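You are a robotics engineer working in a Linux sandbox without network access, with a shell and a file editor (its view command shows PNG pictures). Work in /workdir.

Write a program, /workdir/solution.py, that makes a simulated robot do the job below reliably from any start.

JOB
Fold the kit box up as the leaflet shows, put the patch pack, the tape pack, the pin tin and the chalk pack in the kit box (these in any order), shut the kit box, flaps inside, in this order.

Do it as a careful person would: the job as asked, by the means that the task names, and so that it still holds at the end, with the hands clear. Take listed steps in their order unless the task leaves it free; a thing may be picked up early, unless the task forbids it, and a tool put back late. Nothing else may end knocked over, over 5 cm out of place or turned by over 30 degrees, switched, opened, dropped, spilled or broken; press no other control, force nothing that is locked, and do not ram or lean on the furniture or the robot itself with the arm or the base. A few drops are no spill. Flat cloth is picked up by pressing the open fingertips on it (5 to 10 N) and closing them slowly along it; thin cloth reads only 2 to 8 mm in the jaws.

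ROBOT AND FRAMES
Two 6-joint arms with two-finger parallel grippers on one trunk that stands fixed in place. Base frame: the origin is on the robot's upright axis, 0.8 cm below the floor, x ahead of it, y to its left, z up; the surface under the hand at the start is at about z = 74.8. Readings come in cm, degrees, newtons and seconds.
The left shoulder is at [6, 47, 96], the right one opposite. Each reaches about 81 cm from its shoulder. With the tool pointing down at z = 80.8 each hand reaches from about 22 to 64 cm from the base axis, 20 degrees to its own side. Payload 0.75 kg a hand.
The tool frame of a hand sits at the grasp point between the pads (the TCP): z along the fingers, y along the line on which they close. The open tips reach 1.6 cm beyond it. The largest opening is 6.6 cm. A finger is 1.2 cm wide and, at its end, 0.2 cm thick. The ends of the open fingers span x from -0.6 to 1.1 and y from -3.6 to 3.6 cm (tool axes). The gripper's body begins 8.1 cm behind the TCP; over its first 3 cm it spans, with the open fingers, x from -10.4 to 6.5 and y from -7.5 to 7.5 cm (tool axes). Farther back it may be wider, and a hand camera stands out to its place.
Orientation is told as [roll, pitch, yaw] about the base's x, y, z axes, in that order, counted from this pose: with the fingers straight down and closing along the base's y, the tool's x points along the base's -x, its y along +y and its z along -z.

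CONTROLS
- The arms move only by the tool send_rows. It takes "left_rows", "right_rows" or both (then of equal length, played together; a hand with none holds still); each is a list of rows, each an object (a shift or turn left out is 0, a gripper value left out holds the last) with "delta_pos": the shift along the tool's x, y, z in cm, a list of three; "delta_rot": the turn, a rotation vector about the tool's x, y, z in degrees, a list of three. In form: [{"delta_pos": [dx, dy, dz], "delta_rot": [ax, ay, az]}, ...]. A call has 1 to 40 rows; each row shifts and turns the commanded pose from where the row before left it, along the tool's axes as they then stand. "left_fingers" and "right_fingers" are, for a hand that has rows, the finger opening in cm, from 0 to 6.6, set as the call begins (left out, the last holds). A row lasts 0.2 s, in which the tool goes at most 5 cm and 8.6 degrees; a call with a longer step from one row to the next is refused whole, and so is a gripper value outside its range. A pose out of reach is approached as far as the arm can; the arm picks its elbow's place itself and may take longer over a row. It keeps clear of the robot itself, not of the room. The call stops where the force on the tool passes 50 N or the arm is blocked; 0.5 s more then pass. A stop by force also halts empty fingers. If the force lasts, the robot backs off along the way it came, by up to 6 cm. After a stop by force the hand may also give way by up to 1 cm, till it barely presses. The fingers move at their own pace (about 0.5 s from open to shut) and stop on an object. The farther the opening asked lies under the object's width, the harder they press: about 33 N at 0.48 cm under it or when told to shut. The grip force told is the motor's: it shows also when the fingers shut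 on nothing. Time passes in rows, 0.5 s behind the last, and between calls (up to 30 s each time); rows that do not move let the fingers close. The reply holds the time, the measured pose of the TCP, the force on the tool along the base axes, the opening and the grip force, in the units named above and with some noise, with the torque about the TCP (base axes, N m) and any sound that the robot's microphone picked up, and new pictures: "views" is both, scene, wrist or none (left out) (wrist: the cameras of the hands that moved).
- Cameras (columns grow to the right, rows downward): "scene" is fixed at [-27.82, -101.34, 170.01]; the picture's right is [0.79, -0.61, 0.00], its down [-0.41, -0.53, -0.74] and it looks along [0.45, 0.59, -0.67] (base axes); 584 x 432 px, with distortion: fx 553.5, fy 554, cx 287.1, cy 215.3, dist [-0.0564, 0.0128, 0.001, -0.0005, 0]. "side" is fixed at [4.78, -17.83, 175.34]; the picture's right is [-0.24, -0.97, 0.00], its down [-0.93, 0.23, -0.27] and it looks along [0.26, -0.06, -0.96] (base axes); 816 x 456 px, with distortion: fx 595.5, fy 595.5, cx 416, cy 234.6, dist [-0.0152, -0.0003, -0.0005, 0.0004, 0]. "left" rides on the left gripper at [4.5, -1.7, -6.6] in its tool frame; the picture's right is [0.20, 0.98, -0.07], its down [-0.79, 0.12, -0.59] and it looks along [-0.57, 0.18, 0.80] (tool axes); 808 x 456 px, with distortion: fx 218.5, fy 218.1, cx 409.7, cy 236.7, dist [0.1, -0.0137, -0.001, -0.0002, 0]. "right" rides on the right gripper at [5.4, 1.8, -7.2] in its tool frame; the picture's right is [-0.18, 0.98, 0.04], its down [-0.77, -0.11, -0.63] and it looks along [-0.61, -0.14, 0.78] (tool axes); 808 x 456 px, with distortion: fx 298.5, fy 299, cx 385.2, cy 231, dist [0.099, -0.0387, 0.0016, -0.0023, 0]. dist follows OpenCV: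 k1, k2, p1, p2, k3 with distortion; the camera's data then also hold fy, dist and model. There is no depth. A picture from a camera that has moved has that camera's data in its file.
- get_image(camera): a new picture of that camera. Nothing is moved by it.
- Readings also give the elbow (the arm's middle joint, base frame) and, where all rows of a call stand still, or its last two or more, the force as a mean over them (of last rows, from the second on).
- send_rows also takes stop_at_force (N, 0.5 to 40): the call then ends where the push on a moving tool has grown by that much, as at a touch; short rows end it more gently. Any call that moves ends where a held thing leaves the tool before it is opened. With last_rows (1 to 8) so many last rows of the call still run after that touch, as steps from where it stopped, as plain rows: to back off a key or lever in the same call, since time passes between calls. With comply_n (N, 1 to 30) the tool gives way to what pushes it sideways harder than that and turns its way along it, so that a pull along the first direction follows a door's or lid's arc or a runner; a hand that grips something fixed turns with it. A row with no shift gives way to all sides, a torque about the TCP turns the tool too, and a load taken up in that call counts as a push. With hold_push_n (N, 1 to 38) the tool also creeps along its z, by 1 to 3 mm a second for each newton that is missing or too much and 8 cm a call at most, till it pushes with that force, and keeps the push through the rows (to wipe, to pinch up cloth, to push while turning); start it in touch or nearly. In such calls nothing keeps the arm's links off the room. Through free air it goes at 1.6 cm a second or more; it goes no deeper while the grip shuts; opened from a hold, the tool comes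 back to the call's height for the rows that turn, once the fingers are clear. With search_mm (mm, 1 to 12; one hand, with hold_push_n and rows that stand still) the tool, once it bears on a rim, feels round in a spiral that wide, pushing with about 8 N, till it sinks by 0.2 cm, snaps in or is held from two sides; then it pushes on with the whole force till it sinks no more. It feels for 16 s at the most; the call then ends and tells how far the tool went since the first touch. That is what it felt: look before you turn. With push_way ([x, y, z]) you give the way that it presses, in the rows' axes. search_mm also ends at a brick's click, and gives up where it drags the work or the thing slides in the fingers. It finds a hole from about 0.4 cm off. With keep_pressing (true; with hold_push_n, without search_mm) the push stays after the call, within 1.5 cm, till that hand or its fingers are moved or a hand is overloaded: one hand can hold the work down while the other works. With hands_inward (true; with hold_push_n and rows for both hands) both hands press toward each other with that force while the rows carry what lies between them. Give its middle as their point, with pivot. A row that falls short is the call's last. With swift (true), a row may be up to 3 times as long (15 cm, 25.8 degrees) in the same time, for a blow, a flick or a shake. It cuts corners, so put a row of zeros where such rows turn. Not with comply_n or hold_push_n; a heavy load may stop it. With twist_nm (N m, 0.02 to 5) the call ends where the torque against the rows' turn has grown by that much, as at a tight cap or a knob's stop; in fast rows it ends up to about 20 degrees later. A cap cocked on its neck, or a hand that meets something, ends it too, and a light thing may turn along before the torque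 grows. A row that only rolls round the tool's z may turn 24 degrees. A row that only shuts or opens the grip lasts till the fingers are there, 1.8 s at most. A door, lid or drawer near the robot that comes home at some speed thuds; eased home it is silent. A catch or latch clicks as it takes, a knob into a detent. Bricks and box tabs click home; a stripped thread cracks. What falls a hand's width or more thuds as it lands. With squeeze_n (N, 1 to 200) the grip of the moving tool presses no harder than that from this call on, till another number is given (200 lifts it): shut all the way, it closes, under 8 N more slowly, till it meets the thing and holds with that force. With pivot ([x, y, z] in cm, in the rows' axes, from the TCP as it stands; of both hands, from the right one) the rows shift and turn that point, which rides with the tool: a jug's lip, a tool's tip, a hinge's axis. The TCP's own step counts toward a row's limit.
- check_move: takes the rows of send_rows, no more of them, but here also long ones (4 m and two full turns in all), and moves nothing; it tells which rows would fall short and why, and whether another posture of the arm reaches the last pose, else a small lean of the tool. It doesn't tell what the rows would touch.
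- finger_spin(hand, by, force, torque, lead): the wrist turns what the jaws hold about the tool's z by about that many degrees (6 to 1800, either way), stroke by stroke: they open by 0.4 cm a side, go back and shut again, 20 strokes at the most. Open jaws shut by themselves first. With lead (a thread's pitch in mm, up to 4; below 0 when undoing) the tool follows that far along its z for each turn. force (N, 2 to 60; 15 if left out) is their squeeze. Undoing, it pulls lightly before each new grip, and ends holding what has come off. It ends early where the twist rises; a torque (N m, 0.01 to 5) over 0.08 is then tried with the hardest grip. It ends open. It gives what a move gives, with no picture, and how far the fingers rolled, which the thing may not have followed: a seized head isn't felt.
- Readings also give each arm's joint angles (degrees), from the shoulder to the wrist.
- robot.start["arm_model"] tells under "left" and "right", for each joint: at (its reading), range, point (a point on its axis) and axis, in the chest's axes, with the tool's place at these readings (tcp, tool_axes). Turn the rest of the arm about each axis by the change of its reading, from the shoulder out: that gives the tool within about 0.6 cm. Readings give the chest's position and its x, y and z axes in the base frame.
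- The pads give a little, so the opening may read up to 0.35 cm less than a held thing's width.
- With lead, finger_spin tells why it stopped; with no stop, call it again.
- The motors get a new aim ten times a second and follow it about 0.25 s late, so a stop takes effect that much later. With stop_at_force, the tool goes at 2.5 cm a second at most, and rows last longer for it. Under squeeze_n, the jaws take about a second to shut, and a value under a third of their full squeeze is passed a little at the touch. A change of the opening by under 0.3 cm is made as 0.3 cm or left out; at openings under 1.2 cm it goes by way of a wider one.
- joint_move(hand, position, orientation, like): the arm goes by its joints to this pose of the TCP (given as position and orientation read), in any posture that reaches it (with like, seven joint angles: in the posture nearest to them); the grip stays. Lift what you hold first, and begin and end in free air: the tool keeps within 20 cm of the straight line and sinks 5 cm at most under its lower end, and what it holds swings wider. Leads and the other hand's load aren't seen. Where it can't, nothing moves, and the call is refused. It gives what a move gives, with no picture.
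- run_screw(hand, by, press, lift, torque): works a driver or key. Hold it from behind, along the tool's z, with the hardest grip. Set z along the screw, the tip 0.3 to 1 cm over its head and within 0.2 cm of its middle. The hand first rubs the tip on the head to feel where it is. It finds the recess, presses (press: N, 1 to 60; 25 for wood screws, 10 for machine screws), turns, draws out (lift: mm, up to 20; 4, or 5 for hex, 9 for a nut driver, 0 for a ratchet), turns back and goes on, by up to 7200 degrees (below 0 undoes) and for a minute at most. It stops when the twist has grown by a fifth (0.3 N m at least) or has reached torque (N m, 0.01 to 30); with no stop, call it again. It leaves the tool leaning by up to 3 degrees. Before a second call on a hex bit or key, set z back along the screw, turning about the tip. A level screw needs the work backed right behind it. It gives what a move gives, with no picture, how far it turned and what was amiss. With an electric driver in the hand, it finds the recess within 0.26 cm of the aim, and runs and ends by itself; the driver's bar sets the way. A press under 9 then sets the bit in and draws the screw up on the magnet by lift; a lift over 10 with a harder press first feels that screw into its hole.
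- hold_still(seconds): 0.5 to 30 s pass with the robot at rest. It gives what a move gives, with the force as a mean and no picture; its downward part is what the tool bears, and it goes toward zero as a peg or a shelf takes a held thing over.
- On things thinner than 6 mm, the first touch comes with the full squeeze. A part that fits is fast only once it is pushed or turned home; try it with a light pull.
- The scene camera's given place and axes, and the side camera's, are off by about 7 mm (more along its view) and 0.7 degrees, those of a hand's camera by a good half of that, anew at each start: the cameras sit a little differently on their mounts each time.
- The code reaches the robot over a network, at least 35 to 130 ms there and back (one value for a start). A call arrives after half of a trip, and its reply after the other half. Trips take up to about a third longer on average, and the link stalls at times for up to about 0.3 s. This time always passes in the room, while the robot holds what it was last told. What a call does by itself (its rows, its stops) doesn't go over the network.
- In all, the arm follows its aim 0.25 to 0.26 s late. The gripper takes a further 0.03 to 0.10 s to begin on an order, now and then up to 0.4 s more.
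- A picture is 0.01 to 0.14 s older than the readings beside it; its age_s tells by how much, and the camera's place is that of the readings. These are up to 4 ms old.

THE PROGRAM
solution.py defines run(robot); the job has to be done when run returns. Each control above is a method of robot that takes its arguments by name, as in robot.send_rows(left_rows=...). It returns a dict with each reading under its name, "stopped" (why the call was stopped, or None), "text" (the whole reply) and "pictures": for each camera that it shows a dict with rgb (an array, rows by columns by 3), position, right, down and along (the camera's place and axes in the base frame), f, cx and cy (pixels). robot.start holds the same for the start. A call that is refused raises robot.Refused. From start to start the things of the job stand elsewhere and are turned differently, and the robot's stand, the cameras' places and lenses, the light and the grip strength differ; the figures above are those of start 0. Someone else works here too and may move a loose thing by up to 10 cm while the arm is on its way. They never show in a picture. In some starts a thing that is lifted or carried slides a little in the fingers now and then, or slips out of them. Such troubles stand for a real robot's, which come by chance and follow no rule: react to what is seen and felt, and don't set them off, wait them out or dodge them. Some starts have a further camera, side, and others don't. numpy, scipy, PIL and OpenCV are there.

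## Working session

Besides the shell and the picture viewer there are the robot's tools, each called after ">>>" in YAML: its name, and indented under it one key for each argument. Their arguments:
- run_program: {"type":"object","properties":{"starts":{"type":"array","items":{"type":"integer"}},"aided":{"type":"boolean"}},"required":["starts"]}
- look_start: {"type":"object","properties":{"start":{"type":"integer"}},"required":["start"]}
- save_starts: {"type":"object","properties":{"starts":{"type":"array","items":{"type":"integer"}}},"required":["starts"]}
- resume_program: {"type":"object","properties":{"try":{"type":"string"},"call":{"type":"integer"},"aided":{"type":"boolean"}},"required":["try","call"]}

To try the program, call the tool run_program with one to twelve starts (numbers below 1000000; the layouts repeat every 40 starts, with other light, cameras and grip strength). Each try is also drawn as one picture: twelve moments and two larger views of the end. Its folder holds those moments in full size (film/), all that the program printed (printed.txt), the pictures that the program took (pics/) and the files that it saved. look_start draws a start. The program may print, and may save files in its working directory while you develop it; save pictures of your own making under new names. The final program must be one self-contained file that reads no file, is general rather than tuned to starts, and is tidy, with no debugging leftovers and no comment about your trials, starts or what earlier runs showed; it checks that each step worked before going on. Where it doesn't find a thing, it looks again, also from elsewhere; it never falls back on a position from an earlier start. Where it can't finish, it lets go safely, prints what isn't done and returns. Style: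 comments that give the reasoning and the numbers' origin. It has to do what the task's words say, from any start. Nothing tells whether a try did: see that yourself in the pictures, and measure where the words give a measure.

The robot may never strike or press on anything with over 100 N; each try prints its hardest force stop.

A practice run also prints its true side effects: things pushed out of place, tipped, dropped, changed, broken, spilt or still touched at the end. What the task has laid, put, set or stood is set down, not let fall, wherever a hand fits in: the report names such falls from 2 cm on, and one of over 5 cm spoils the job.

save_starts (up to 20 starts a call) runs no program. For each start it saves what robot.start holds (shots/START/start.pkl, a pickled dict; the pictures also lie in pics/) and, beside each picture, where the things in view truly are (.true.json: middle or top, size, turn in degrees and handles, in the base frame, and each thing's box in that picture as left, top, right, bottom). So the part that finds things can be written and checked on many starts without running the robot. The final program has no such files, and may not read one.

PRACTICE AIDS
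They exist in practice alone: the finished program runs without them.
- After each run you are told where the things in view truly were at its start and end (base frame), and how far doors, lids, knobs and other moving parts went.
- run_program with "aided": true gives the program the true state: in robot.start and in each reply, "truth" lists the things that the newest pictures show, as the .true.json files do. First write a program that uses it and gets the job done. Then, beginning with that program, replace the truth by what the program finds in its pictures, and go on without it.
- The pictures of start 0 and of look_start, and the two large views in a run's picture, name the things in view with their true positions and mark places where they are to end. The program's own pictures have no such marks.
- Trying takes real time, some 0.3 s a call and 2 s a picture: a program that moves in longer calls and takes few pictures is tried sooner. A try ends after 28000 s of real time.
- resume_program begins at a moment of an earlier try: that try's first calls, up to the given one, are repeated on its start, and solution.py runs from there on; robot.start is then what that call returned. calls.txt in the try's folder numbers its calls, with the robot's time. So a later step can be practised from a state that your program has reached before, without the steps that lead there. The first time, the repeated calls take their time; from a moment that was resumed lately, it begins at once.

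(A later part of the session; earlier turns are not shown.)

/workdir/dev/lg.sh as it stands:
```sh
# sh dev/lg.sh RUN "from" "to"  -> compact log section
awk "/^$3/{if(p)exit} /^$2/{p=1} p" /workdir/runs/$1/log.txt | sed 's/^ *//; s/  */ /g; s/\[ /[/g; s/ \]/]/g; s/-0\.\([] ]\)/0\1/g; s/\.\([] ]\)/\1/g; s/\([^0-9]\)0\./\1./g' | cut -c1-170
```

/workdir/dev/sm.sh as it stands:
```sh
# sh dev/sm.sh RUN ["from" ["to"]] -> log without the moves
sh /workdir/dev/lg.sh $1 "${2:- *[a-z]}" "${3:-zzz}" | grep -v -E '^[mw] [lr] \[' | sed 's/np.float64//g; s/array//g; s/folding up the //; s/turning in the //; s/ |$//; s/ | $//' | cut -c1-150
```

```bash
cd /workdir; for s in 142 156 158 171 185 193 174 177; do echo == $s; sh dev/lg.sh 091_start$s bringing zzz | awk '/^m l .*w\.[0-9]*\/[0-9][0-9]/{p=1} p' | sed -n 2,10p | cut -c1-165| sed '/look/q'; done
```

```text
== 142
m l [-9.8 -3.6 16.5] e[-.2 -.4 .7] F[0 0 3] w.22/14 t-5.8 li=11 nw=62
m r [6.6 7.6 7.4] e[.1 0 .2] F[2 3 -2] w.00/16 t31.4 
m r [9.6 -3.9 14.6] e[-.2 0 0] F[4 5 -1] w.00/16 t31.1 ba=88
m l [-8.3 -3.1 15.8] e[-.2 -.1 0] F[-8 4 2] w.24/14 t-.2 r [9.2 -4.4 14.6] e[1 -.4 0] F[7 3 -2] w.00/16 t31.0 li=18 fw=92 nw=81
the move was stopped in row 27 (left hand): the held thing left the tool; the commanded pose is now the measured one
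m l [-8.3 6.1 10.1] e[-.2 0 -.4] F[3 -1 -3] w.00/17 t.6 ba=37 fw=64
m r [6.9 4.9 10.2] e[0 0 -.2] F[1 0 -2] w.00/16 t31.4 
[2222] look .65 [36 -7.7 -35.8] d[.2 2.5 -6.2] ba=41(37) li=10(14) tu=103(102) fw=63(64) nw=66(64) |
== 156
m l [-9.8 -3.9 16.2] e[-.4 -.8 .5] F[-2 -1 7] w.25/16 t-5.3 li=14
m r [6.6 7.5 7.3] e[.1 -.1 .1] F[2 4 -2] w.00/16 t31.4 
m r [9.9 -4 14.6] e[.3 0 .1] F[5 4 -1] w.00/16 t31.1 ba=82 fw=67
m l [-8.4 -3.1 15.5] e[-.3 0 -.3] F[-7 4 -1] w.22/15 t-.5 r [9 -4.3 14.4] e[.8 -.3 -.1] F[6 5 0] w.00/16 t31.0 li=17 fw=80 nw=86
m l [-8.3 6 7.8] e[-.2 -.4 .4] F[-6 1 5] w.25/15 t-.2 r [8.3 4.8 7.4] e[.1 0 -.2] F[0 -6 1] w.00/15 t31.0 li=60 tu=110 fw=96
w l [-8.3 3.1 7.8] e[-.2 -.4 .4] F[-3 1 4] w.25/15 t.3 r [8.3 1.9 7.4] e[.1 0 -.2] F[-1 -6 1] w.00/16 t31.0 
m r [11.6 1.9 7.4] e[.1 0 -.2] F[-4 -7 0] w.00/16 t31.4 fw=87
m l [-8.7 3.5 7.4] e[.1 0 0] F[4 -1 -4] w1.55/0 t1.1 
m l [-8.9 10.2 9.5] e[-.1 .1 0] F[4 0 -4] w1.55/0 t.6 fw=63
== 158
m l [-9.5 -3.5 16.2] e[-.1 -.3 .5] F[6 -4 1] w.20/18 t-5.4 li=12
m r [6.6 7.6 7.2] e[.1 0 0] F[0 1 -3] w.00/17 t31.4 
m r [9.8 -3.9 14.7] e[0 0 .1] F[4 4 -1] w.00/16 t31.3 ba=87 fbe=89
m l [-8.3 -2.9 15.6] e[-.1 .1 -.1] F[-6 4 0] w.23/17 t-.3 r [9 -4.3 14.6] e[.8 -.3 0] F[6 4 1] w.00/17 t31.0 li=16 fw=84 nw=81
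m l [-8.3 5.9 8.1] e[-.1 -.5 .7] F[-5 1 6] w.30/17 t.4 r [8.1 4.8 7.5] e[-.1 -.1 -.1] F[-1 -8 1] w.00/16 t31.3 li=60 tu=100 fw=97 nw=87
w l [-8.2 2.9 7.9] e[-.1 -.5 .6] F[-3 0 5] w.30/17 t.6 r [8.1 1.8 7.4] e[-.1 -.1 -.1] F[-1 -7 0] w.00/17 t31.3 
m r [11.6 1.7 7.5] e[.1 -.2 -.1] F[-4 -7 0] w.00/17 t31.4 fw=87
m l [-8.8 3.4 7.4] e[0 0 0] F[5 -1 -4] w1.52/0 t1.1 fw=61
m l [-8.8 10 9.5] e[-.1 0 0] F[5 0 -5] w1.52/0 t.9 ba=41
== 171
m l [-9.6 -3.7 16.7] e[-.2 -.6 1] F[3 -4 1] w.23/15 t-4.8 li=9
m r [6.5 7.6 7.2] e[0 0 0] F[0 2 -2] w.00/19 t31.4 
m r [10.3 -3.9 14.6] e[.1 0 .1] F[4 6 0] w.00/18 t31.0 ba=88
m l [-8.2 -2.9 16] e[0 .1 .2] F[-8 4 2] w.23/15 t-.7 r [9.2 -4.5 14.4] e[1 -.5 -.2] F[6 4 0] w.00/19 t31.0 ba=81 li=24 fw=85 nw=80
m l [-8 3.4 12.9] e[.1 -3.1 5.6] F[-8 -4 37] w.36/17 t3.9 r [8.5 4.9 7.7] e[.3 0 .1] F[-1 -7 2] w.00/19 t31.6 li=39 fw=97 nw=83
w l [-8 .4 12.9] e[.2 -3 5.6] F[-7 -4 36] w.36/17 t4.0 r [8.4 1.9 7.7] e[.2 0 .1] F[0 -6 3] w.00/19 t31.6 
m r [11.6 1.7 7.4] e[.1 -.1 -.1] F[-5 -7 1] w.00/18 t31.3 fw=82
m l [-8.7 3.5 7.5] e[0 .1 .1] F[5 -1 -4] w1.45/0 t.8 ba=38
m l [-8.8 10.1 9.5] e[-.1 0 0] F[5 -1 -4] w1.45/0 t.8 fw=60
== 185
m l [-10.1 -3.9 16.2] e[-.4 -.7 .4] F[4 -4 2] w.22/17 t-6.2 li=10 nw=60
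m r [6.4 7.6 7.2] e[-.1 0 0] F[0 1 -3] w.00/23 t31.5 
m r [9.7 -3.9 14.6] e[0 .1 0] F[3 7 -1] w.00/24 t31.4 ba=87
m l [-8.2 -2.8 15.7] e[-.1 .2 -.1] F[-10 6 2] w.27/18 t-.9 r [9.2 -4.4 14.6] e[1 -.4 0] F[8 2 0] w.00/24 t31.1 li=17 fw=85 nw=80
m l [-8.5 3.3 12] e[-.3 -3.1 4.6] F[-7 -5 30] w.34/17 t3.1 r [8 5 7.7] e[-.2 .1 .1] F[1 -4 2] w.00/23 t31.6 li=39 fw=96 nw=84
w l [-8.4 .4 11.7] e[-.3 -3 4.4] F[-5 -6 29] w.31/16 t3.0 r [8 2 7.7] e[-.2 .1 .1] F[1 -4 2] w.00/23 t31.7 
m r [11.8 1.7 7.5] e[.3 -.2 0] F[-4 -6 1] w.00/24 t31.4 fw=83
m l [-8.8 3.5 7.4] e[0 0 0] F[5 0 -3] w1.51/0 t.9 
m l [-8.8 10.1 9.5] e[-.1 0 0] F[4 -1 -4] w1.51/0 t.9 fw=62
== 193
m l [-9.8 -3.8 16.1] e[-.4 -.6 .4] F[-5 1 4] w.24/16 t-5.7 li=14
m r [6.7 7.6 7.3] e[.2 0 .1] F[1 3 -3] w.00/19 t31.0 
m r [9.8 -3.9 14.7] e[0 .1 .1] F[5 5 -1] w.00/19 t31.3 ba=84
m l [-8.3 -2.9 15.5] e[-.2 .2 -.3] F[-8 4 0] w.24/15 t-1.0 r [9.2 -4.3 14.5] e[1 -.4 0] F[6 4 0] w.00/19 t31.0 ba=89 li=17 fw=82 nw=84
m l [-8.3 5.8 7.9] e[-.1 -.6 .6] F[-5 0 6] w.27/16 t.3 r [8.4 4.8 7.6] e[.2 -.1 0] F[0 -6 2] w.00/19 t31.3 li=60 tu=108 fw=97 nw=87
w l [-8.3 2.9 7.9] e[-.2 -.6 .5] F[-5 1 6] w.24/16 t.3 r [8.4 1.8 7.6] e[.2 -.1 0] F[1 -6 0] w.00/18 t31.3 
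m r [11.6 1.7 7.5] e[.1 -.1 -.1] F[-3 -6 1] w.00/19 t31.3 fw=87
m l [-8.7 3.4 7.4] e[0 0 .1] F[4 0 -4] w1.47/0 t.7 fw=63
m l [-8.7 10.1 9.5] e[0 0 0] F[5 0 -4] w1.47/0 t.9 
== 174
m l [-9.5 -3.7 16.4] e[-.2 -.6 .7] F[4 -4 0] w.23/17 t-4.9 li=9
m r [6.4 7.6 7.2] e[-.1 0 0] F[1 2 -3] w.00/15 t31.4 
m r [9.8 -4 14.6] e[-.1 0 .1] F[4 5 -1] w.00/15 t31.3 ba=87 fbe=89
m l [-8.5 -3.1 15.9] e[-.3 -.1 .1] F[-9 5 2] w.30/15 t-.4 r [9.2 -4.3 14.5] e[1 -.4 -.1] F[8 4 1] w.00/15 t30.9 ba=77 li=26 fw=77 nw=83
m l [-8.5 5.1 8.8] e[-.4 -1.4 1.5] F[-7 0 12] w.27/15 t.5 r [8 5 7.5] e[-.2 .1 -.1] F[0 -5 -1] w.00/15 t31.6 li=56 fw=96 nw=87
w l [-8.6 2.3 8.3] e[-.4 -1.2 .9] F[-5 -1 6] w.27/14 t.8 r [7.9 2.1 7.4] e[-.3 .2 -.2] F[-1 -8 -1] w.00/15 t31.6 tu=94
m r [11.6 1.7 7.5] e[.1 -.2 -.1] F[-5 -7 2] w.00/15 t31.3 fw=87
m l [-8.6 3.5 7.3] e[.1 .1 0] F[5 -1 -4] w1.48/0 t1.0 tu=91
m l [-8.8 10.1 9.6] e[-.1 0 .1] F[4 -1 -4] w1.48/0 t.9 li=58
== 177
m l [-9.6 -3.5 16.1] e[-.2 -.3 .4] F[5 -2 4] w.23/17 t-5.4 li=14
m r [6.7 7.8 7.4] e[.2 .2 .2] F[3 5 -2] w.00/10 t31.6 
m r [9.7 -3.9 14.6] e[-.1 .1 0] F[4 5 -1] w.00/10 t31.6 ba=87
m l [-8.3 -3 15.8] e[-.2 0 0] F[-10 6 2] w.36/18 t-.4 r [9.3 -4.4 14.5] e[1.1 -.4 -.1] F[7 4 -1] w.00/11 t31.1 ba=81 li=25 fw=91 nw=78
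m l [-8.2 5.4 9] e[0 -1 1.6] F[-4 -1 12] w.30/16 t2.0 r [8.3 4.9 7.4] e[.1 0 -.1] F[0 -6 -1] w.00/10 t31.2 ri=87 li=58 tu=108 fw=98 nw=86
w l [-8.2 2.5 8.7] e[0 -.9 1.3] F[-4 0 10] w.30/16 t2.1 r [8.3 1.9 7.4] e[.1 .1 -.2] F[0 -4 -2] w.00/10 t31.2 
m r [11.7 1.8 7.5] e[.2 -.1 -.1] F[-4 -7 0] w.00/10 t31.3 fw=87
m l [-8.7 3.5 7.5] e[.1 0 .2] F[5 0 -4] w1.49/0 t1.0 tu=103
m l [-8.8 10.1 9.5] e[-.1 0 0] F[4 -1 -2] w1.49/0 t.9 
```

```bash
cd /workdir; sed -n 1,75p src/p2.py
```

```text
# ---------------------------------------------------------------- the box

CARD = 0.3   # thickness; every crease turns about the middle of it
WALL = 5.3   # height of all four walls

# A panel hangs on its parent by a crease that lies `at` cm from the middle in direction
# `out`. The outlines are the die-cut of the flat blank, measured in top views.
Panel = namedtuple("Panel", "parent out at width outline")


def die_cut():
    def mirrored(*half):
        return list(half) + [(-x, y) for x, y in half[::-1]]

    panels = {
        "floor": Panel(None, EY, 0, 0, mirrored((8.65, -8.16), (8.65, 8.16))),
        "front": Panel("floor", EY, 8.16, WALL, mirrored((8.7, 8.16), (8.7, 13.46))),
        "rim": Panel("front", EY, 13.46, 0.68, mirrored((8.4, 13.46), (8.4, 14.14))),
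        "inner": Panel("rim", EY, 14.14, 5.06, mirrored((8.4, 14.14), (8.05, 19.2))),
        "back": Panel("floor", -EY, 8.16, WALL, mirrored((8.55, -13.45), (8.55, -8.16))),
        "lid": Panel("back", -EY, 13.45, 15.35, mirrored((8.2, -28.8), (8.2, -13.45))),
        "tuck": Panel("lid", -EY, 28.8, 4.5, mirrored((6.5, -33.3), (7.6, -28.8)))}
    ear = [(8.95, 7.85), (13.75, 7.85), (13.75, 11.9), (12.7, 13.8), (8.95, 13.8)]
    wing = [(8.2, -14.1), (9.0, -14.4), (10.2, -15.4), (11.5, -17.1), (12.6, -19.0),
            (12.6, -26.4), (8.2, -28.1)]
    side = [(8.65, -7.85), (13.95, -7.85), (13.95, 7.85), (8.65, 7.85)]
    tab = [(3.1, 19.2), (6.4, 19.2), (6.3, 19.5), (3.2, 19.5)]
    for name, s in (("far", 1), ("near", -1)):
        wall = name + " side"
        panels[wall] = Panel("floor", s * EX, 8.65, WALL, np.multiply(side, (s, 1)))
        panels[name + " front ear"] = Panel(wall, EY, 7.81, 6.0, np.multiply(ear, (s, 1)))
        panels[name + " back ear"] = Panel(wall, -EY, 7.81, 6.0, np.multiply(ear, (s, -1)))
        panels[name + " wing"] = Panel("lid", s * EX, 8.2, 4.4, np.multiply(wing, (s, 1)))
        panels[name + " tab"] = Panel("inner", EY, 19.2, 0.3, np.multiply(tab, (s, 1)))
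    return panels


PANELS = die_cut()


def hangs_on(name, creases):
    """Whether a panel moves with one of these creases."""
    return name is not None and (name in creases or hangs_on(PANELS[name].parent, creases))


def panel_sides(outline):
    """Start, end and outward normal of each side of a convex outline."""
    starts = np.column_stack([outline, np.zeros(len(outline))])
    ends = np.roll(starts, -1, axis=0)
    normals = unit(np.cross(ends - starts, UP))
    outward = np.sign(np.sum(normals * (starts - starts.mean(axis=0)), axis=1))
    return starts, ends, normals * outward[:, None]


SIDES = [panel_sides(panel.outline) for panel in PANELS.values()]


def edge_samples(spacing=0.7):
    """Along both faces of every panel's rim: panel number, point, rim normal, face normal."""
    rows = []
    for number, sides in enumerate(SIDES):
        for start, end, normal in zip(*sides):
            count = round(norm(end - start) / spacing)
            for i, face in product(range(count), (1, -1)):
                point = start + (end - start) * (i + 0.5) / count + UP * CARD * (face > 0)
                rows.append((number, point, normal, UP * face))
    return [np.array(column) for column in zip(*rows)]


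EDGE_PANEL, EDGE_POINT, EDGE_NORMAL, EDGE_FACE = edge_samples()


def panel_poses(angles):
    """For each panel, the pose that takes points of the flat blank into the box frame."""
    poses = {None: (np.zeros(3), np.eye(3))}
```

```bash
cd /workdir
cat src/p7.py; sed -n 108,142p src/p2.py
```

```text
# ---------------------------------------------------------------- where to do each step

PLACES = np.array(list(product(range(26, 52, 2), range(-36, 16, 2), np.arange(-52.5, 46, 7.5))))
MOVE_STRAIN, THING_STRAIN = 4, 1.5   # moving the box is as bad as a margin of 1 cm; a thing less so
BERTH = 2                            # kept between the things and the card or a finger at work


def strain(margin):
    """The cost of having so many cm to spare: none from 3 up, steep below 0."""
    return np.maximum(0, 3 - margin) ** 2 + 30 * np.maximum(0, -margin)


def part_spheres(part, count=None):
    spheres = hand_spheres(part.opening)[:count]
    return np.vstack([carried_by(pose, spheres) for pose in part.poses]), np.tile(spheres[:, 3], len(part.poses))


class Options:
    """The ways of doing something to the box, and how well they go at any places of it."""

    def __init__(self, room, roles, angles, peak):
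        self.room, self.roles = room, roles
        before, after = card_cloud(angles), card_cloud({**angles, **peak})
        moved = norm(after - before) > 0.1
        swept = np.vstack([before, after[moved]])
        self.card = swept[np.unique(np.round(swept / 2.5), axis=0, return_index=True)[1]]
        spine = [on_panel(angles, name, EY * y) for name, y in (("front", 11), ("lid", -24))]
        self.resting = np.array([(x, y, 0) for x, y in product((-5, 5), (-5, 5))] + [p for p in spine if p[2] < 1])
        fingers = [part_spheres(part)[0] for role in roles for part in role]
        self.footprint = np.array([point for point in np.vstack([swept] + fingers) if point[2] < 4.5]) * (1, 1, 0)
        still, anywhere = cKDTree(before[~moved]), cKDTree(swept)

        def own_strain(part):
            centres, radii = part_spheres(part, len(BODY))
            card = still if len(part.poses) > 1 else anywhere
            return strain((np.minimum(card.query(centres)[0] + 1.5, centres[:, 2] + 2) - radii).min())

        self.own = [[own_strain(part) + 0.01 * rank for rank, part in enumerate(role)] for role in roles]
        self.ways = list(product(*roles))
        self.handicaps = [strain(spheres_gap(*map(part_spheres, way)) + 1.5) if len(way) > 1 else 0
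                          for way in self.ways]

    def shun(self, failed):
        self.handicaps = [handicap + MOVE_STRAIN * (way is failed) for way, handicap in zip(self.ways, self.handicaps)]

    def part_strain(self, part, box):
        points, axes = map(np.array, zip(*part.poses))
        tips, (centres, radii) = carried_by(box, points), part_spheres(part)
        q, reach = inverse(part.hand, (tips, box[1][:, None] @ axes))
        rolls_over = (np.abs(np.diff(q[..., 5])) > np.pi).any(axis=1)   # through the wrist's end stop
        reach = reach.min(axis=1) - 20 * rolls_over
        clear = (self.room.gap(carried_by(box, centres)) - radii).min(axis=1)
        backed = np.where(points[:, 2] < 0.8, self.room.inside(tips), 9).min(axis=1)
        return strain(reach) + strain(clear + 1) + strain(backed)

    def strains(self, places):
        """One row for each way, one column for each place."""
        box = place_pose(places, self.room.table)
        card = (strain(self.room.gap(carried_by(box, self.card)).min(axis=1) + 2)
                + strain(self.room.inside(carried_by(box, self.resting)).min(axis=1)))
        parts = [[own + self.part_strain(part, box) for part, own in zip(role, owns)]
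                 for role, owns in zip(self.roles, self.own)]
        return np.array([card + handicap + sum(way) for way, handicap in zip(product(*parts), self.handicaps)])

    def best(self, places):
        """The way that does best at the worst of some places, and its strain."""
        strains = self.strains(np.atleast_2d(places)).max(axis=1)
        return self.ways[strains.argmin()], strains.min()

    def covers(self, places, thing):
        """For each place, whether the card or a finger would come too near the thing."""
        origins, axes = place_pose(places, thing.middle[2])
        distances = cKDTree(self.footprint).query(np.einsum("ni,nij->nj", thing.middle - origins, axes))[0]
        return distances < thing.radius + BERTH


def box_grips(angles):
    """To move the box, pinch a wall; while none stands, press both fingertips on the floor."""
    walls = [(out * at + bent(out, angles[name]) * 3.3, bent(out, angles[name]), out)
             for name, out, at in (("far side", EX, 8.65), ("near side", -EX, 8.65), ("front", EY, 7.82))
             if angles[name] > 68]
    if not walls:
        return [Part(hand, "press", [(EY * y + UP * CARD, slanted(tilt, roll))], OPEN)
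                for hand, y, tilt, roll in product(HANDS, (0, -5), (0, 25, -25), (0, 180))]
    return [Part(hand, "pinch", [(point, frame(-up, flip * out) @ turn(EY, lean))], 3)
            for lean, (point, up, out), hand, flip in product((0, 25, -25), walls, HANDS, (1, -1))]


def drifted(places, cm):
    return places + place_pose(places, 0)[1] @ EY * cm


class Planner:
    """Chooses the box's place for each step: both hands reach only a small part of the table."""

    def __init__(self, scene, steps):
        self.scene, self.options = scene, {}
        angles = scene.box.angles
        for step in steps:
            self.options[step] = Options(scene.room, step.roles(angles), angles, step.peak)
            angles = {**angles, **step.result}
        self.on_grid = {step: self.options[step].strains(drifted(PLACES, step.drift)).min(axis=0) for step in steps}

    def moving(self):
        return Options(self.scene.room, [box_grips(self.scene.box.angles)], self.scene.box.angles, {})

    def move_strains(self, goals):
        """Pressed on the table, the blank follows a turn of only about 1.5 degrees for each cm."""
        here, moving = self.scene.box.place, self.moving()
        strains = moving.strains(np.linspace(here, goals, 5).reshape(-1, 3)).reshape(-1, 5, len(goals))
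        too_sharp = np.maximum(0, np.abs(goals - here)[:, 2] - 1.5 * norm((goals - here)[:, :2]) - 3)
        return strains.max(axis=1).min(axis=0) / 2 + (MOVE_STRAIN + too_sharp) * (moving.ways[0][0].choice == "press")

    def places(self, steps):
        """The cheapest row of places for the steps that are left, found from the last one back."""
        here = self.scene.box.place
        places = np.vstack([here, PLACES])
        tables, ahead = [], 0
        for step in steps[::-1]:
            options, unmoved = self.options[step], here if step is steps[0] else drifted(here, step.drift)
            staying = np.append(options.best(unmoved)[1], self.on_grid[step]) + ahead
            in_the_way = sum(options.covers(places, thing) for thing in self.scene.things.values())
            going = staying + MOVE_STRAIN + THING_STRAIN * in_the_way + 0.05 * norm((places - here) * (1, 1, 0.3))
            if step.drift:
                going += np.inf
            elif step is steps[0]:
                likely = np.argsort(going)
                going[likely[:150]] += self.move_strains(places[likely[:150]])
                going[likely[150:]] = np.inf
            ahead = np.minimum(staying, going.min())
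            tables.insert(0, (staying, going))
        chosen = [0]
        for staying, going in tables:
            chosen.append(going.argmin() if going.min() < staying[chosen[-1]] else chosen[-1])
        return places[chosen[1:]]

    def needed_ground(self, steps, places):
        """Points of the table that the box or a finger will pass over."""
        points = []
        for step, start, goal in zip(steps, [self.scene.box.place, *places], places):
            lane = np.linspace(goal, start, 2 + int(norm(goal - start) / 6))
            points.append(carried_by(place_pose(lane, self.scene.box.table), self.options[step].footprint[::2]))
        return np.vstack([part.reshape(-1, 3) for part in points])




def place_pose(place, table):
    """Pose of the box frame for a place (x, y, turn) or an array of places."""
    place = np.asarray(place, float)
    point = place.copy()
    point[..., 2] = table
    return point, about(2, np.radians(place[..., 2]))


class Box:
    """What is known of the box: where it lies and how far each crease is bent."""

    def __init__(self, table):
        self.table = table
        self.place = None
        self.angles = dict.fromkeys(PANELS, 0.0)
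        self.locked = False   # whether the inner wall's tabs have clicked and were pressed home

    def pose(self):
        return place_pose(self.place, self.table)

    def lid_angles(self):
        """The back wall's angle and the lid's, both counted from the table."""
        return np.cumsum([self.angles["back"], self.angles["lid"]])

    def to_world(self, pose):
        origin, axes = self.pose()
        return origin + axes @ pose[0], axes @ pose[1]

    def to_box(self, points):
        origin, axes = self.pose()
        return (points - origin) @ axes
```

```bash
cd /workdir; sh dev/sm.sh 091_start193 bringing zzz | cut -c1-150;  sh dev/lg.sh 091_start193 shutting zzz | head -40; echo; sh dev/lg.sh 091_start174 shutting zzz | head -20; grep -h "stopped" runs/091_start174/log.txt
```

```text
bringing the lid's wings inside
moving the box to [36.0, -10.0, -30.0]
the box seems to have been moved
[2279] look .65 [30.2 0 1.6] d[0 0 -.3] ba=44(41) li=1(5) tu=107(103) fw=62(63) nw=65(63)
moving the box to [36.0, -10.0, -30.0]
[2318] look .57 [36 -9.9 -31] d[0 .1 -1]
[2394] look .72 [37 -8.4 -37.6] d[-.6 -1.1 -6.6] ba=48(89?) li=22(30) tu=107(103) fw=64(63) nw=66(63)
moving the box to [36.0, -10.0, -30.0]
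the box seems to have been moved
[2434] look .69 [37 -8.4 -37.8] d[0 -.1 -.2] ba=45(41) li=26(30) tu=104(103) fw=65(63) nw=65(63)
moving the box to [36.0, -10.0, -30.0]
[2469] look .60 [36.1 -9.8 -30.5] d[.1 .2 -.5]
[2546] look .66 [36.6 -8.5 -41.6] d[-1 -1.2 -11.1] ba=45(43) li=30(33) tu=104(103) fw=52(63) nw=66(63)
moving the box to [36.0, -10.0, -30.0]
[2590] look .59 [35.9 -9.9 -30.9] d[-.1 .1 -.9]
a pose is out of the left hand's reach
[2635] look .60 [36.2 -9.5 -30.7] d[.2 .4 .2] ba=43(42) li=30(33) tu=96(103) fw=65(63) nw=64(63)
a pose is out of the left hand's reach
[2688] look .66 [36 -9.7 -31] d[-.1 -.3 -.2] ba=42(42) li=34(33) tu=98(103) fw=58(63) nw=67(63)
[2773] look .70 [35.9 -7.3 -43.9] d[-1.6 -.2 -13] ba=47(43) li=28(33) tu=100(103) fw=64(63) nw=67(63)
moving the box to [36.0, -10.0, -30.0]
[2816] look .56 [36.1 -9.6 -30.3] d[.1 .4 -.3]
[2891] look .75 [35.5 -6.9 -39.2] d[-2.1 .2 -8.9] ba=89(66?) li=60(61) tu=103(103) fw=86(88) nw=83(87)
shutting the lid
[2958] look .46 [35.7 -6.7 -39.1] d[.3 .2 .2] ba=90(90) li=84(84)
[2976] look .51 [35.7 -6.7 -38.9] d[.3 .2 .3] ba=90(90?) li=84(84)
[2976] look6 .51 [35.7 -6.7 -38.9] d[.3 .2 .3] ba=90(90?) li=84(84)
[2976] look13 .51 [35.7 -6.7 -38.9] d[.2 .2 .3] ba=90(90?) li=84(84)
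The kit box is folded, packed and shut.
sim 3011 real 3399
shutting the lid
m r [-.1 .1 9.2] e[-.1 0 .1] F[0 -4 3] w.00/21 t18.8 ba=90
m l [.1 8.3 14.7] e[.1 0 -.1] F[-7 0 1] w3.12/0 t-.3 
m l [0 6.8 8.9] e[0 .1 -.2] F[0 0 2] w3.12/0 t.2 
m l [.1 7.3 6.1] e[.1 .2 -.1] F[-6 1 3] w3.12/0 t-.0 r [-.1 .7 7.6] e[-.1 .1 .1] F[0 -4 4] w.00/19 t18.8 li=75
m l [0 14.4 12.2] e[0 .3 0] F[0 0 -2] w3.12/0 t.1 
m r [-.1 1.5 6.2] e[-.1 .7 1.2] F[1 -6 17] w.00/20 t20.3 li=84
m r [-.1 1.5 6.2] e[-.1 .7 1.2] F[1 -4 17] w.00/20 t20.4 
w r [-.1 1.6 6.2] e[-.1 .7 1.2] F[0 -3 16] w.00/20 t20.4 
m l [.1 14.4 14.2] e[.1 .3 0] F[2 1 -2] w3.12/0 t.1 
m r [0 .9 8.9] e[0 0 -.1] F[-1 0 -2] w.00/20 t18.6 
[2958] look .46 [35.7 -6.7 -39.1] d[.3 .2 .2] ba=90(90) li=84(84) |
[2976] look .51 [35.7 -6.7 -38.9] d[.3 .2 .3] ba=90(90?) li=84(84) |
[2976] look6 .51 [35.7 -6.7 -38.9] d[.3 .2 .3] ba=90(90?) li=84(84) |
[2976] look13 .51 [35.7 -6.7 -38.9] d[.2 .2 .3] ba=90(90?) li=84(84) |
The kit box is folded, packed and shut.
sim 3011 real 3399

shutting the lid
m r [.1 0 9.2] e[.1 -.1 .1] F[-1 -5 4] w.00/21 t18.9 ba=90 li=64 fbe=92
m l [0 8.4 14.7] e[0 .1 -.1] F[-6 1 0] w2.93/0 t.2 
m l [.1 7 9.1] e[.1 .3 0] F[-5 3 2] w2.93/0 t.0 
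m l [.2 7.4 6.1] e[.2 .3 -.1] F[-6 2 2] w2.93/0 t.2 r [.1 .6 7.6] e[.1 0 .1] F[-1 -5 4] w.00/22 t18.9 li=75 tu=99
m l [.2 14.2 12.3] e[.2 .1 .1] F[2 0 -3] w2.93/0 t.3 
m r [.1 1 5.4] e[.1 .2 .4] F[0 -4 10] w.00/21 t19.3 li=90 tu=91
m r [.1 1 5.3] e[.1 .2 .3] F[0 -4 9] w.00/21 t19.3 
w r [.1 1 5.2] e[.1 .1 .2] F[0 -3 5] w.00/21 t19.2 
m l [.1 14.2 14.4] e[.1 .1 .2] F[4 -1 -2] w2.93/0 t-.1 
m r [.1 .8 9] e[.1 0 0] F[1 2 -3] w.00/21 t19.1 
[2723] look .54 [37.7 -8 -31.5] d[0 -.2 .1] ba=90(90) li=91(92) |
The kit box is folded, packed and shut.
sim 2739 real 2925
  the move was stopped in row 31 (left hand): the force on the tool passed its limit at 50 N (the readings are from after the stop); the commanded pose is now the measured one
```

```bash
cd /workdir; sh dev/sm.sh 091_start136 lifting zzz | cut -c1-140 | head -30; sh dev/lg.sh 091_start136 locking zzz | sed -n 5,62p | cut -c1-110 | awk '!/^w/ || /=/'
```

```text
lifting the front wall
[1194] look .79 [40.2 -3.9 7.6] d[-.1 0 .3] fr=30(30) in=59(60)
locking the front wall
[1273] right hand out of reach, approached as far as the arm can: row 31 (row 31: the arm would meet the other arm; short by .5 cm and 5.0 d
a move fell short
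[1279] left hand out of reach, approached as far as the arm can: row 5 (row 5: the arm would meet the other arm; short by 2.5 cm and .0 degr
while letting go, a move fell short
[1282] left hand out of reach, approached as far as the arm can: row 2 (row 2: the arm would meet the other arm; short by .6 cm and .0 degre
while letting go, a move fell short
[1301] look .74 [40.7 -3.8 7.5] d[.5 .1 -.1] fr=51(51) ri=38(32) in=66(76) fs=82(81) ns=83(82)
moving the box to [40.0, -6.0, 7.5]
[1329] look .55 [39.8 -5.6 7.8] d[-.2 .4 .3]
[1747] left hand out of reach, approached as far as the arm can: row 1 (row 1: the arm can't take that pose from this posture; short by .0 c
a move fell short
[1769] look .55 [40.1 -4.6 4.6] d[-.2 1 -2.3] fr=83(52) ri=40(44) in=64(71) fs=85(85) ns=86(85)
the right hand found nothing to press on
[1956] look .00 [41.5 -2.3 -2.3] d[.8 2.1 -6.3] fr=65(45) ri=60(47) in=65(64) fs=90(82) ns=86(82?)
[1970] look .00 [41.5 -2.3 -2.4] d[.8 2.1 -6.3] fr=70(45) ri=60(47) in=65(64) fs=90(82) ns=90(82?)
[1970] look6 .01 [36.7 -10.4 -10.7] d[-4 -6 -14.6] fr=90(45) ri=85(47) in=80(64) fs=70(82) ns=86(82?)
[1970] look13 .04 [25.4 -12.2 19.5] d[-15.4 -7.8 15.5] fr=90(45) ri=85(47) in=80(64) fs=70(82) ns=86(82?)
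[1995] look6 .03 [37.7 -7.4 -15.9] d[-3.1 -3 -19.9] fr=85(45) ri=85(47) in=80(64) fs=86(82) ns=90(82)
[1995] look13 .04 [30.7 -12.5 7.1] d[-10 -8.1 3.1] fr=90(45) ri=60(47) in=65(64) fs=90(82) ns=82(82)
[1995] look20 .75 [36.5 -31.7 21] d[-4.3 -27.3 17.1] fr=45(45) ri=38(47) in=64(64) fs=82(82) ns=89(82)
moving the box to [40.0, -6.0, 7.5]
[2047] look .55 [40.2 -6.2 7.7] d[.2 -.2 .2]
[2465] left hand out of reach, approached as far as the arm can: row 1 (row 1: the arm can't take that pose from this posture; short by .0 c
a move fell short
[2488] look .56 [40.4 -5.6 3.3] d[-.2 .8 -2.4] fr=84(52) ri=40(50) in=64(65) fs=87(86) ns=87(86)
moving the box to [40.0, -6.0, 7.5]
[2517] look .62 [40.3 -6.1 7.3] d[.3 -.1 -.2]
m r [.2 -3.5 .5] e[.2 0 -.1] F[-3 -2 18] w.00/21 t.4 
m r [.2 -3.5 .5] e[.2 0 -.1] F[-2 -2 18] w.00/21 t.7 
m r [.2 -3.5 .5] e[.2 0 -.1] F[-1 -1 20] w.00/22 t.5 
m l [3 13.1 9.2] e[0 -.1 -.1] F[-3 3 0] w6.59/0 t-24.9 
m l [3.2 6.3 7.2] e[.2 .3 -.4] F[-4 5 2] w6.59/0 t-47.5 fr=85
m l [3.2 6 7.4] e[.2 .1 -.2] F[0 3 0] w6.59/0 t-48.1 fr=88
m l [2.9 7 6.4] e[-.1 .1 -.3] F[1 0 -1] w4.21/0 t-48.0 fr=82 in=64
m l [3.1 6.7 5.6] e[.1 .1 .1] F[-2 3 3] w4.60/0 t-45.1 in=79
m l [3.1 6.6 4.7] e[.1 .1 0] F[-3 4 4] w4.21/0 t-30.2 ri=3 in=97
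m l [3.2 6.3 4.5] e[.2 -.1 .4] F[-2 3 5] w3.94/1 t-22.5 fr=88 nfe=102
m l [3.2 6.1 4.5] e[.2 -.4 .9] F[-3 5 8] w3.71/2 t-15.7 in=100 ffe=95 ns=84 nfe=105
w l [3.2 6.1 4.4] e[.2 -.4 .7] F[-2 4 5] w3.71/1 t-15.6 in=103
m l [3.2 6.3 3.8] e[.2 -.3 .6] F[-3 6 6] w3.31/1 t-5.7 ri=8 in=116 ffe=90 nfe=93
m l [3.3 6.5 3.5] e[.3 -.4 1] F[-5 9 11] w2.89/4 t-.8 ri=14 in=119 nfe=90
w l [3.2 6.5 3.1] e[.2 -.4 .6] F[1 -1 4] w2.81/1 t-.5 ri=11 in=128 fs=86
m l [2.7 6.9 1.7] e[-.3 -.2 0] F[4 -9 1] w2.46/1 t-.1 ri=31
m l [2.7 7.3 1.6] e[-.3 -.2 -.1] F[-4 6 3] w1.64/1 t.2 ri=47 in=121 ns=87
m l [2.6 7.8 1.5] e[-.4 -.1 -.2] F[2 -6 0] w.90/7 t.3 ri=58
m r [.2 -3.4 9.3] e[.2 .1 -.3] F[2 0 -3] w.00/22 t-.3 
[1273] right hand out of reach, approached as far as the arm can: row 31 (row 31: the arm would meet the other
a move fell short
m r [-4.3 4.7 15.8] e[0 0 -.2] F[1 1 -4] w.00/21 t-6.9 
m l [3.1 8.2 1.5] e[.1 .3 -.2] F[4 -6 -2] w6.59/0 t.3 fr=53 ri=32 in=76 fs=82 ns=82
[1279] left hand out of reach, approached as far as the arm can: row 5 (row 5: the arm would meet the other ar
m l [3.1 8.4 11.3] e[0 0 0] F[4 -5 0] w6.59/0 t.3 
[1282] left hand out of reach, approached as far as the arm can: row 2 (row 2: the arm would meet the other ar
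m l [3.1 8.4 11.7] e[0 0 0] F[3 -4 0] w6.59/0 t.5 
m l [3 8.5 13.4] e[0 .1 -.6] F[1 0 -3] w6.59/0 t.5 
[1301] look .74 [40.7 -3.8 7.5] d[.5 .1 -.1] fr=51(51) ri=38(32) in=66(76) fs=82(81) ns=83(82) |
moving the box to [40.0, -6.0, 7.5]
m r [-9 -.1 3.2] e[0 -.1 -.1] F[1 0 2] w3.47/0 t-6.9 
m r [-9 -.3 2.9] e[0 -.3 -.3] F[-1 -1 3] w.20/32 t-6.7 
m r [-9.1 -.1 3.2] e[-.1 -.1 0] F[0 1 2] w.20/32 t-7.0 
m r [-9.1 -.1 3.1] e[-.1 -.1 -.1] F[-1 0 0] w2.18/0 t-6.9 
m r [-9.1 -.1 9] e[0 -.1 0] F[1 1 -2] w2.18/0 t-7.0 
[1329] look .55 [39.8 -5.6 7.8] d[-.2 .4 .3] |
m r [-.1 -3.6 1.2] e[-.1 -.1 .2] F[-2 -1 1] w.00/4 t32.8 
m r [.2 -3.5 .5] e[.2 0 .2] F[-4 -2 4] w.00/4 t33.1 
m r [.3 -3.4 .4] e[.3 .1 .1] F[-2 -4 18] w.00/4 t33.4 
m r [.3 -3.3 .4] e[.3 .2 .1] F[-3 -2 18] w.00/4 t33.3 
m r [.3 -3.3 .4] e[.3 .2 .1] F[-2 -3 20] w.00/3 t33.3 
m l [2.9 10.9 11.6] e[-.1 -.2 -.1] F[-2 3 0] w6.59/0 t-24.9 
m l [3.1 6.2 7.5] e[.1 .2 -.1] F[-2 4 2] w6.59/0 t-47.6 fr=87 in=72
m l [3.1 6.1 7.5] e[.1 .2 -.1] F[-3 5 2] w6.59/0 t-47.7 
m l [3.2 6.8 7] e[.2 -.1 .2] F[1 0 6] w4.13/0 t-48.6 nfe=94
m l [3.9 6.3 7] e[.9 -.4 1.6] F[-2 5 14] w4.52/0 t-46.7 fr=91 ffe=95
```

```bash
cd /workdir; grep -B9 -A4 "passed its limit" runs/091_start174/log.txt | sed 's/^ *//; s/  */ /g' | cut -c1-130; for s in 136 142 156 158 160 171 174 177 185 193; do echo $s $(grep -E "^  [a-z]" runs/091_start$s/log.txt | grep -v "moving the box\|setting the" | cut -c3-40 | sort | uniq -c | tr '\n' ';' | tr -s ' '); done
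```

```text
m l [9.7 4.1 9.4] e[ 0. 0.1 -0.1] F[ 1 -2 -2] w4.52/0 t0.1 
m r [-0. -7. 9.] e[-0. -0. -0.] F[ 0 1 -2] w0.00/25 t0.1 
[1305] look 0.59 [40. -2.3 6.7] d[0.2 0. 0.1] fs=82(81) ffe=92(92) |
turning in the near front ear
m r [-0. -7. 1.2] e[-0. -0. 0.1] F[1 1 1] w0.00/21 t-0.1 
m r [-0.1 -7.1 0.3] e[-0.1 -0.1 -0.1] F[-3 -2 3] w0.00/21 t-0.3 
m r [-0.1 -7.1 0.3] e[-0.1 -0.1 -0.1] F[-2 -3 20] w0.00/21 t-0.1 
m r [-0.1 -7.1 0.3] e[-0.1 -0.1 -0.1] F[-3 -3 21] w0.00/21 t-0.1 
m l [-9.2 11.1 9. ] e[-0.1 -0.1 -0. ] F[-3 3 1] w4.48/0 t-0.1 
the move was stopped in row 31 (left hand): the force on the tool passed its limit at 50 N (the readings are from after the stop);
m l [-2.3 9.2 9.1] e[-0.1 0.1 0.1] F[ 1 -1 -2] w4.71/0 t1.7 ns=80 nfe=46
m r [-0.1 -7.3 8.7] e[-0.1 -0.1 -0.3] F[ 1 0 -3] w0.00/21 t-0.4 
[1355] look 0.63 [40.1 -2.4 6.6] d[ 0.1 -0.1 -0.1] ns=82(80) nfe=44(46) |
m r [-0.2 -7.2 1.2] e[-0.2 -0.2 0. ] F[1 0 1] w0.00/7 t0.0 
136 4 a move fell short; 1 a pose is out of the right hand's reac; 2 the right hand found nothing to press ; 2 while letting go, a move fell short;
142 1 the box seems to have been moved; 5 the move was stopped in row 27 (left h; 1 the move was stopped in row 28 (left h; 1 the move was stopped in row 29 (left h;
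156 1 a pose is out of the right hand's reac; 1 the inner wall stands crosswise in the;
158 4 a pose is out of the left hand's reach; 1 the box seems to have been moved; 2 the panel's edge slipped off the finge;
160 1 the box seems to have been moved; 7 the move was stopped in row 29 (left h;
171 1 the inner wall stands crosswise in the;
174 1 a move fell short; 1 a pose is out of the right hand's reac; 1 the box seems to have been moved; 1 the move was stopped in row 31 (left h; 1 the tape pack is not properly between ;
177 1 the box seems to have been moved; 1 the inner wall stands crosswise in the;
185 1 a move fell short; 2 the box seems to have been moved; 1 the left hand shut on nothing; 1 the move was stopped in row 1 (left ha; 4 the move was stopped in row 29 (left h; 4 the panel's edge slipped off the finge;
193 2 a pose is out of the left hand's reach; 3 the box seems to have been moved; 1 the tape pack is not properly between ;
```

```bash
cd /workdir; sh dev/lg.sh 091_start136 locking zzz | sed -n 63,175p | cut -c1-100 | awk '!/^w/ || /=/' | sed '/look/q'; grep -h "out of reach" runs/091_start*/log.txt | sed 's/approached as far as the arm can//; s/  */ /g' | cut -c1-330
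```

```text
m l [4 6.1 6.4] e[1 -.4 1.7] F[-1 6 16] w4.13/0 t-32.0 
m l [4.1 6 6.1] e[1.1 -.5 2] F[-3 6 16] w4.17/0 t-23.9 
m l [4.2 6.1 5.8] e[1.2 -.4 2.1] F[-2 6 16] w3.63/0 t-17.1 in=69 nfe=97
m l [4.2 6.2 5.4] e[1.2 -.4 2.3] F[-2 5 18] w3.31/0 t-7.2 
m l [4.2 6.4 5.3] e[1.2 -.5 2.8] F[-2 7 20] w2.81/0 t-2.5 ri=28 in=74
m l [4.2 6.4 5.2] e[1.2 -.7 3.5] F[0 2 36] w2.57/5 t-2.6 in=78
m l [4.4 6.8 5.3] e[1.4 -.7 3.6] F[2 -1 18] w1.72/5 t-2.7 ri=23 in=91 nfe=94
w l [4.4 6.9 5.3] e[1.4 -.6 3.6] F[1 0 17] w1.68/4 t-2.7 ri=27 in=88
m l [4.4 7.1 5.2] e[1.4 -.8 3.5] F[4 -3 16] w1.29/6 t-3.2 ri=32 in=93 ffe=92
m r [-.1 -3.8 9.3] e[-.1 -.3 0] F[2 0 -2] w.00/4 t33.1 
m r [-7 7.9 8.9] e[0 .1 -.1] F[-2 -3 0] w.00/4 t-28.1 
m r [-7.1 7.4 6.4] e[-.1 0 -.2] F[0 0 2] w.00/4 t-28.0 
m r [-7 7.5 6.2] e[0 0 .3] F[-2 -2 7] w.00/4 t-28.3 nfe=91
m r [-7 7.5 6.1] e[0 0 .3] F[-4 -4 14] w.00/4 t-28.3 ri=35
m r [-6.9 7.5 6.1] e[.1 0 .2] F[-4 -4 19] w.00/3 t-28.1 ri=41 in=89
w r [-6.9 7.5 6.1] e[.1 0 .2] F[-3 -4 19] w.00/4 t-28.0 fs=85 ns=85
m r [-6.9 7.4 6] e[.1 0 .1] F[-3 -5 23] w.00/4 t-27.8 ri=50
m r [-6.9 7.4 6] e[.1 -.1 .1] F[-3 -3 24] w.00/5 t-27.8 ri=52
m r [-6.7 7.1 5.6] e[.3 -.4 -.3] F[2 2 24] w.00/4 t-27.6 ri=78 fs=88 ns=88
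m r [-6.7 7.1 5.6] e[.3 -.4 -.3] F[2 2 29] w.00/4 t-27.4 in=85
m r [-6.7 7.1 5.5] e[.3 -.4 -.3] F[1 -3 35] w.00/4 t-27.3 
m r [-6.7 7 5.5] e[.3 -.4 -.3] F[0 -3 37] w.00/4 t-27.2 
w r [-6.7 7 5.5] e[.3 -.4 -.3] F[1 -2 40] w.00/4 t-27.2 ri=81 in=83
[1747] left hand out of reach, approached as far as the arm can: row 1 (row 1: the arm can't take th
a move fell short
m r [-7 7.3 13.4] e[0 -.1 -.6] F[1 0 -3] w.00/4 t-27.9 fr=82 ri=48 in=74 ffe=88 nfe=88
m l [3.8 7.3 5.3] e[0 0 0] F[0 0 0] w6.59/0 t-3.5 fr=66 ri=44 in=71
m l [3.9 7.3 14.2] e[.1 0 .2] F[2 -1 -2] w6.59/0 t-3.6 fr=52 fs=85 ns=85
[1769] look .55 [40.1 -4.6 4.6] d[-.2 1 -2.3] fr=83(52) ri=40(44) in=64(71) fs=85(85) ns=86(85) |
 [1273] right hand out of reach, : row 31 (row 31: the arm would meet the other arm; short by 0.5 cm and 5.0 degrees) ('l', array([-50., 55., 56., -1., 66., -57.]), 'aim', array([-50., 55., 56., -1., 66., -57.])) ('r', array([ 59., 27., 90., -12., 38., 13.]), 'aim', array([ 66., 33., 90., -28., 35., -11.]))
 [1279] left hand out of reach, : row 5 (row 5: the arm would meet the other arm; short by 2.5 cm and 0.0 degrees) ('l', array([-50., 47., 52., -1., 78., -57.]), 'aim', array([-50., 47., 47., -1., 83., -57.])) ('r', array([ 59., 25., 89., -11., 41., 12.]), 'aim', array([ 59., 25., 89., -11., 41., 11.]))
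 [1282] left hand out of reach, : row 2 (row 2: the arm would meet the other arm; short by 0.6 cm and 0.0 degrees) ('l', array([-50., 47., 51., -1., 79., -57.]), 'aim', array([-50., 46., 49., -1., 82., -57.])) ('r', array([ 59., 25., 89., -11., 41., 12.]), 'aim', array([ 59., 25., 89., -11., 41., 11.]))
 [1747] left hand out of reach, : row 1 (row 1: the arm can't take that pose from this posture; short by 0.0 cm and 6.0 degrees) ('l', array([-51., 54., 50., -1., 68., -59.]), 'aim', array([-52., 57., 51., -1., 68., -59.])) ('r', array([ 65., 35., 95., -33., 29., -3.]), 'aim', array([ 65., 34., 95., -34., 29., -4.]))
 [2465] left hand out of reach, : row 1 (row 1: the arm can't take that pose from this posture; short by 0.0 cm and 5.0 degrees) ('l', array([-51., 57., 45., -1., 71., -58.]), 'aim', array([-52., 60., 47., -1., 70., -59.])) ('r', array([ 64., 34., 96., -34., 29., -1.]), 'aim', array([ 65., 34., 96., -35., 29., -3.]))
 [3343] left hand out of reach, : row 1 (row 1: the arm can't take that pose from this posture; short by 0.0 cm and 6.0 degrees) ('l', array([-51., 57., 45., -1., 70., -59.]), 'aim', array([-52., 60., 47., -1., 70., -59.])) ('r', array([ 64., 34., 96., -34., 30., -3.]), 'aim', array([ 65., 34., 96., -35., 29., -2.]))
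 [1567] right hand out of reach, : row 31 (row 31: the arm would meet the other arm; short by 0.4 cm and 4.0 degrees) ('l', array([-51., 52., 64., 3., 61., -55.]), 'aim', array([-51., 52., 63., 3., 62., -55.])) ('r', array([ 62., 27., 91., -16., 40., 14.]), 'aim', array([ 69., 36., 85., -32., 38., -12.]))
 [1510] right hand out of reach, : row 1 (row 1: the arm would meet the robot's body; short by 0.4 cm and 0.0 degrees) ('l', array([-49., 51., 63., 2., 69., -48.]), 'aim', array([-49., 51., 63., 1., 69., -49.])) ('r', array([ 73., 41., 81., -34., 39., 4.]), 'aim', array([ 73., 41., 81., -34., 39., 3.]))
```

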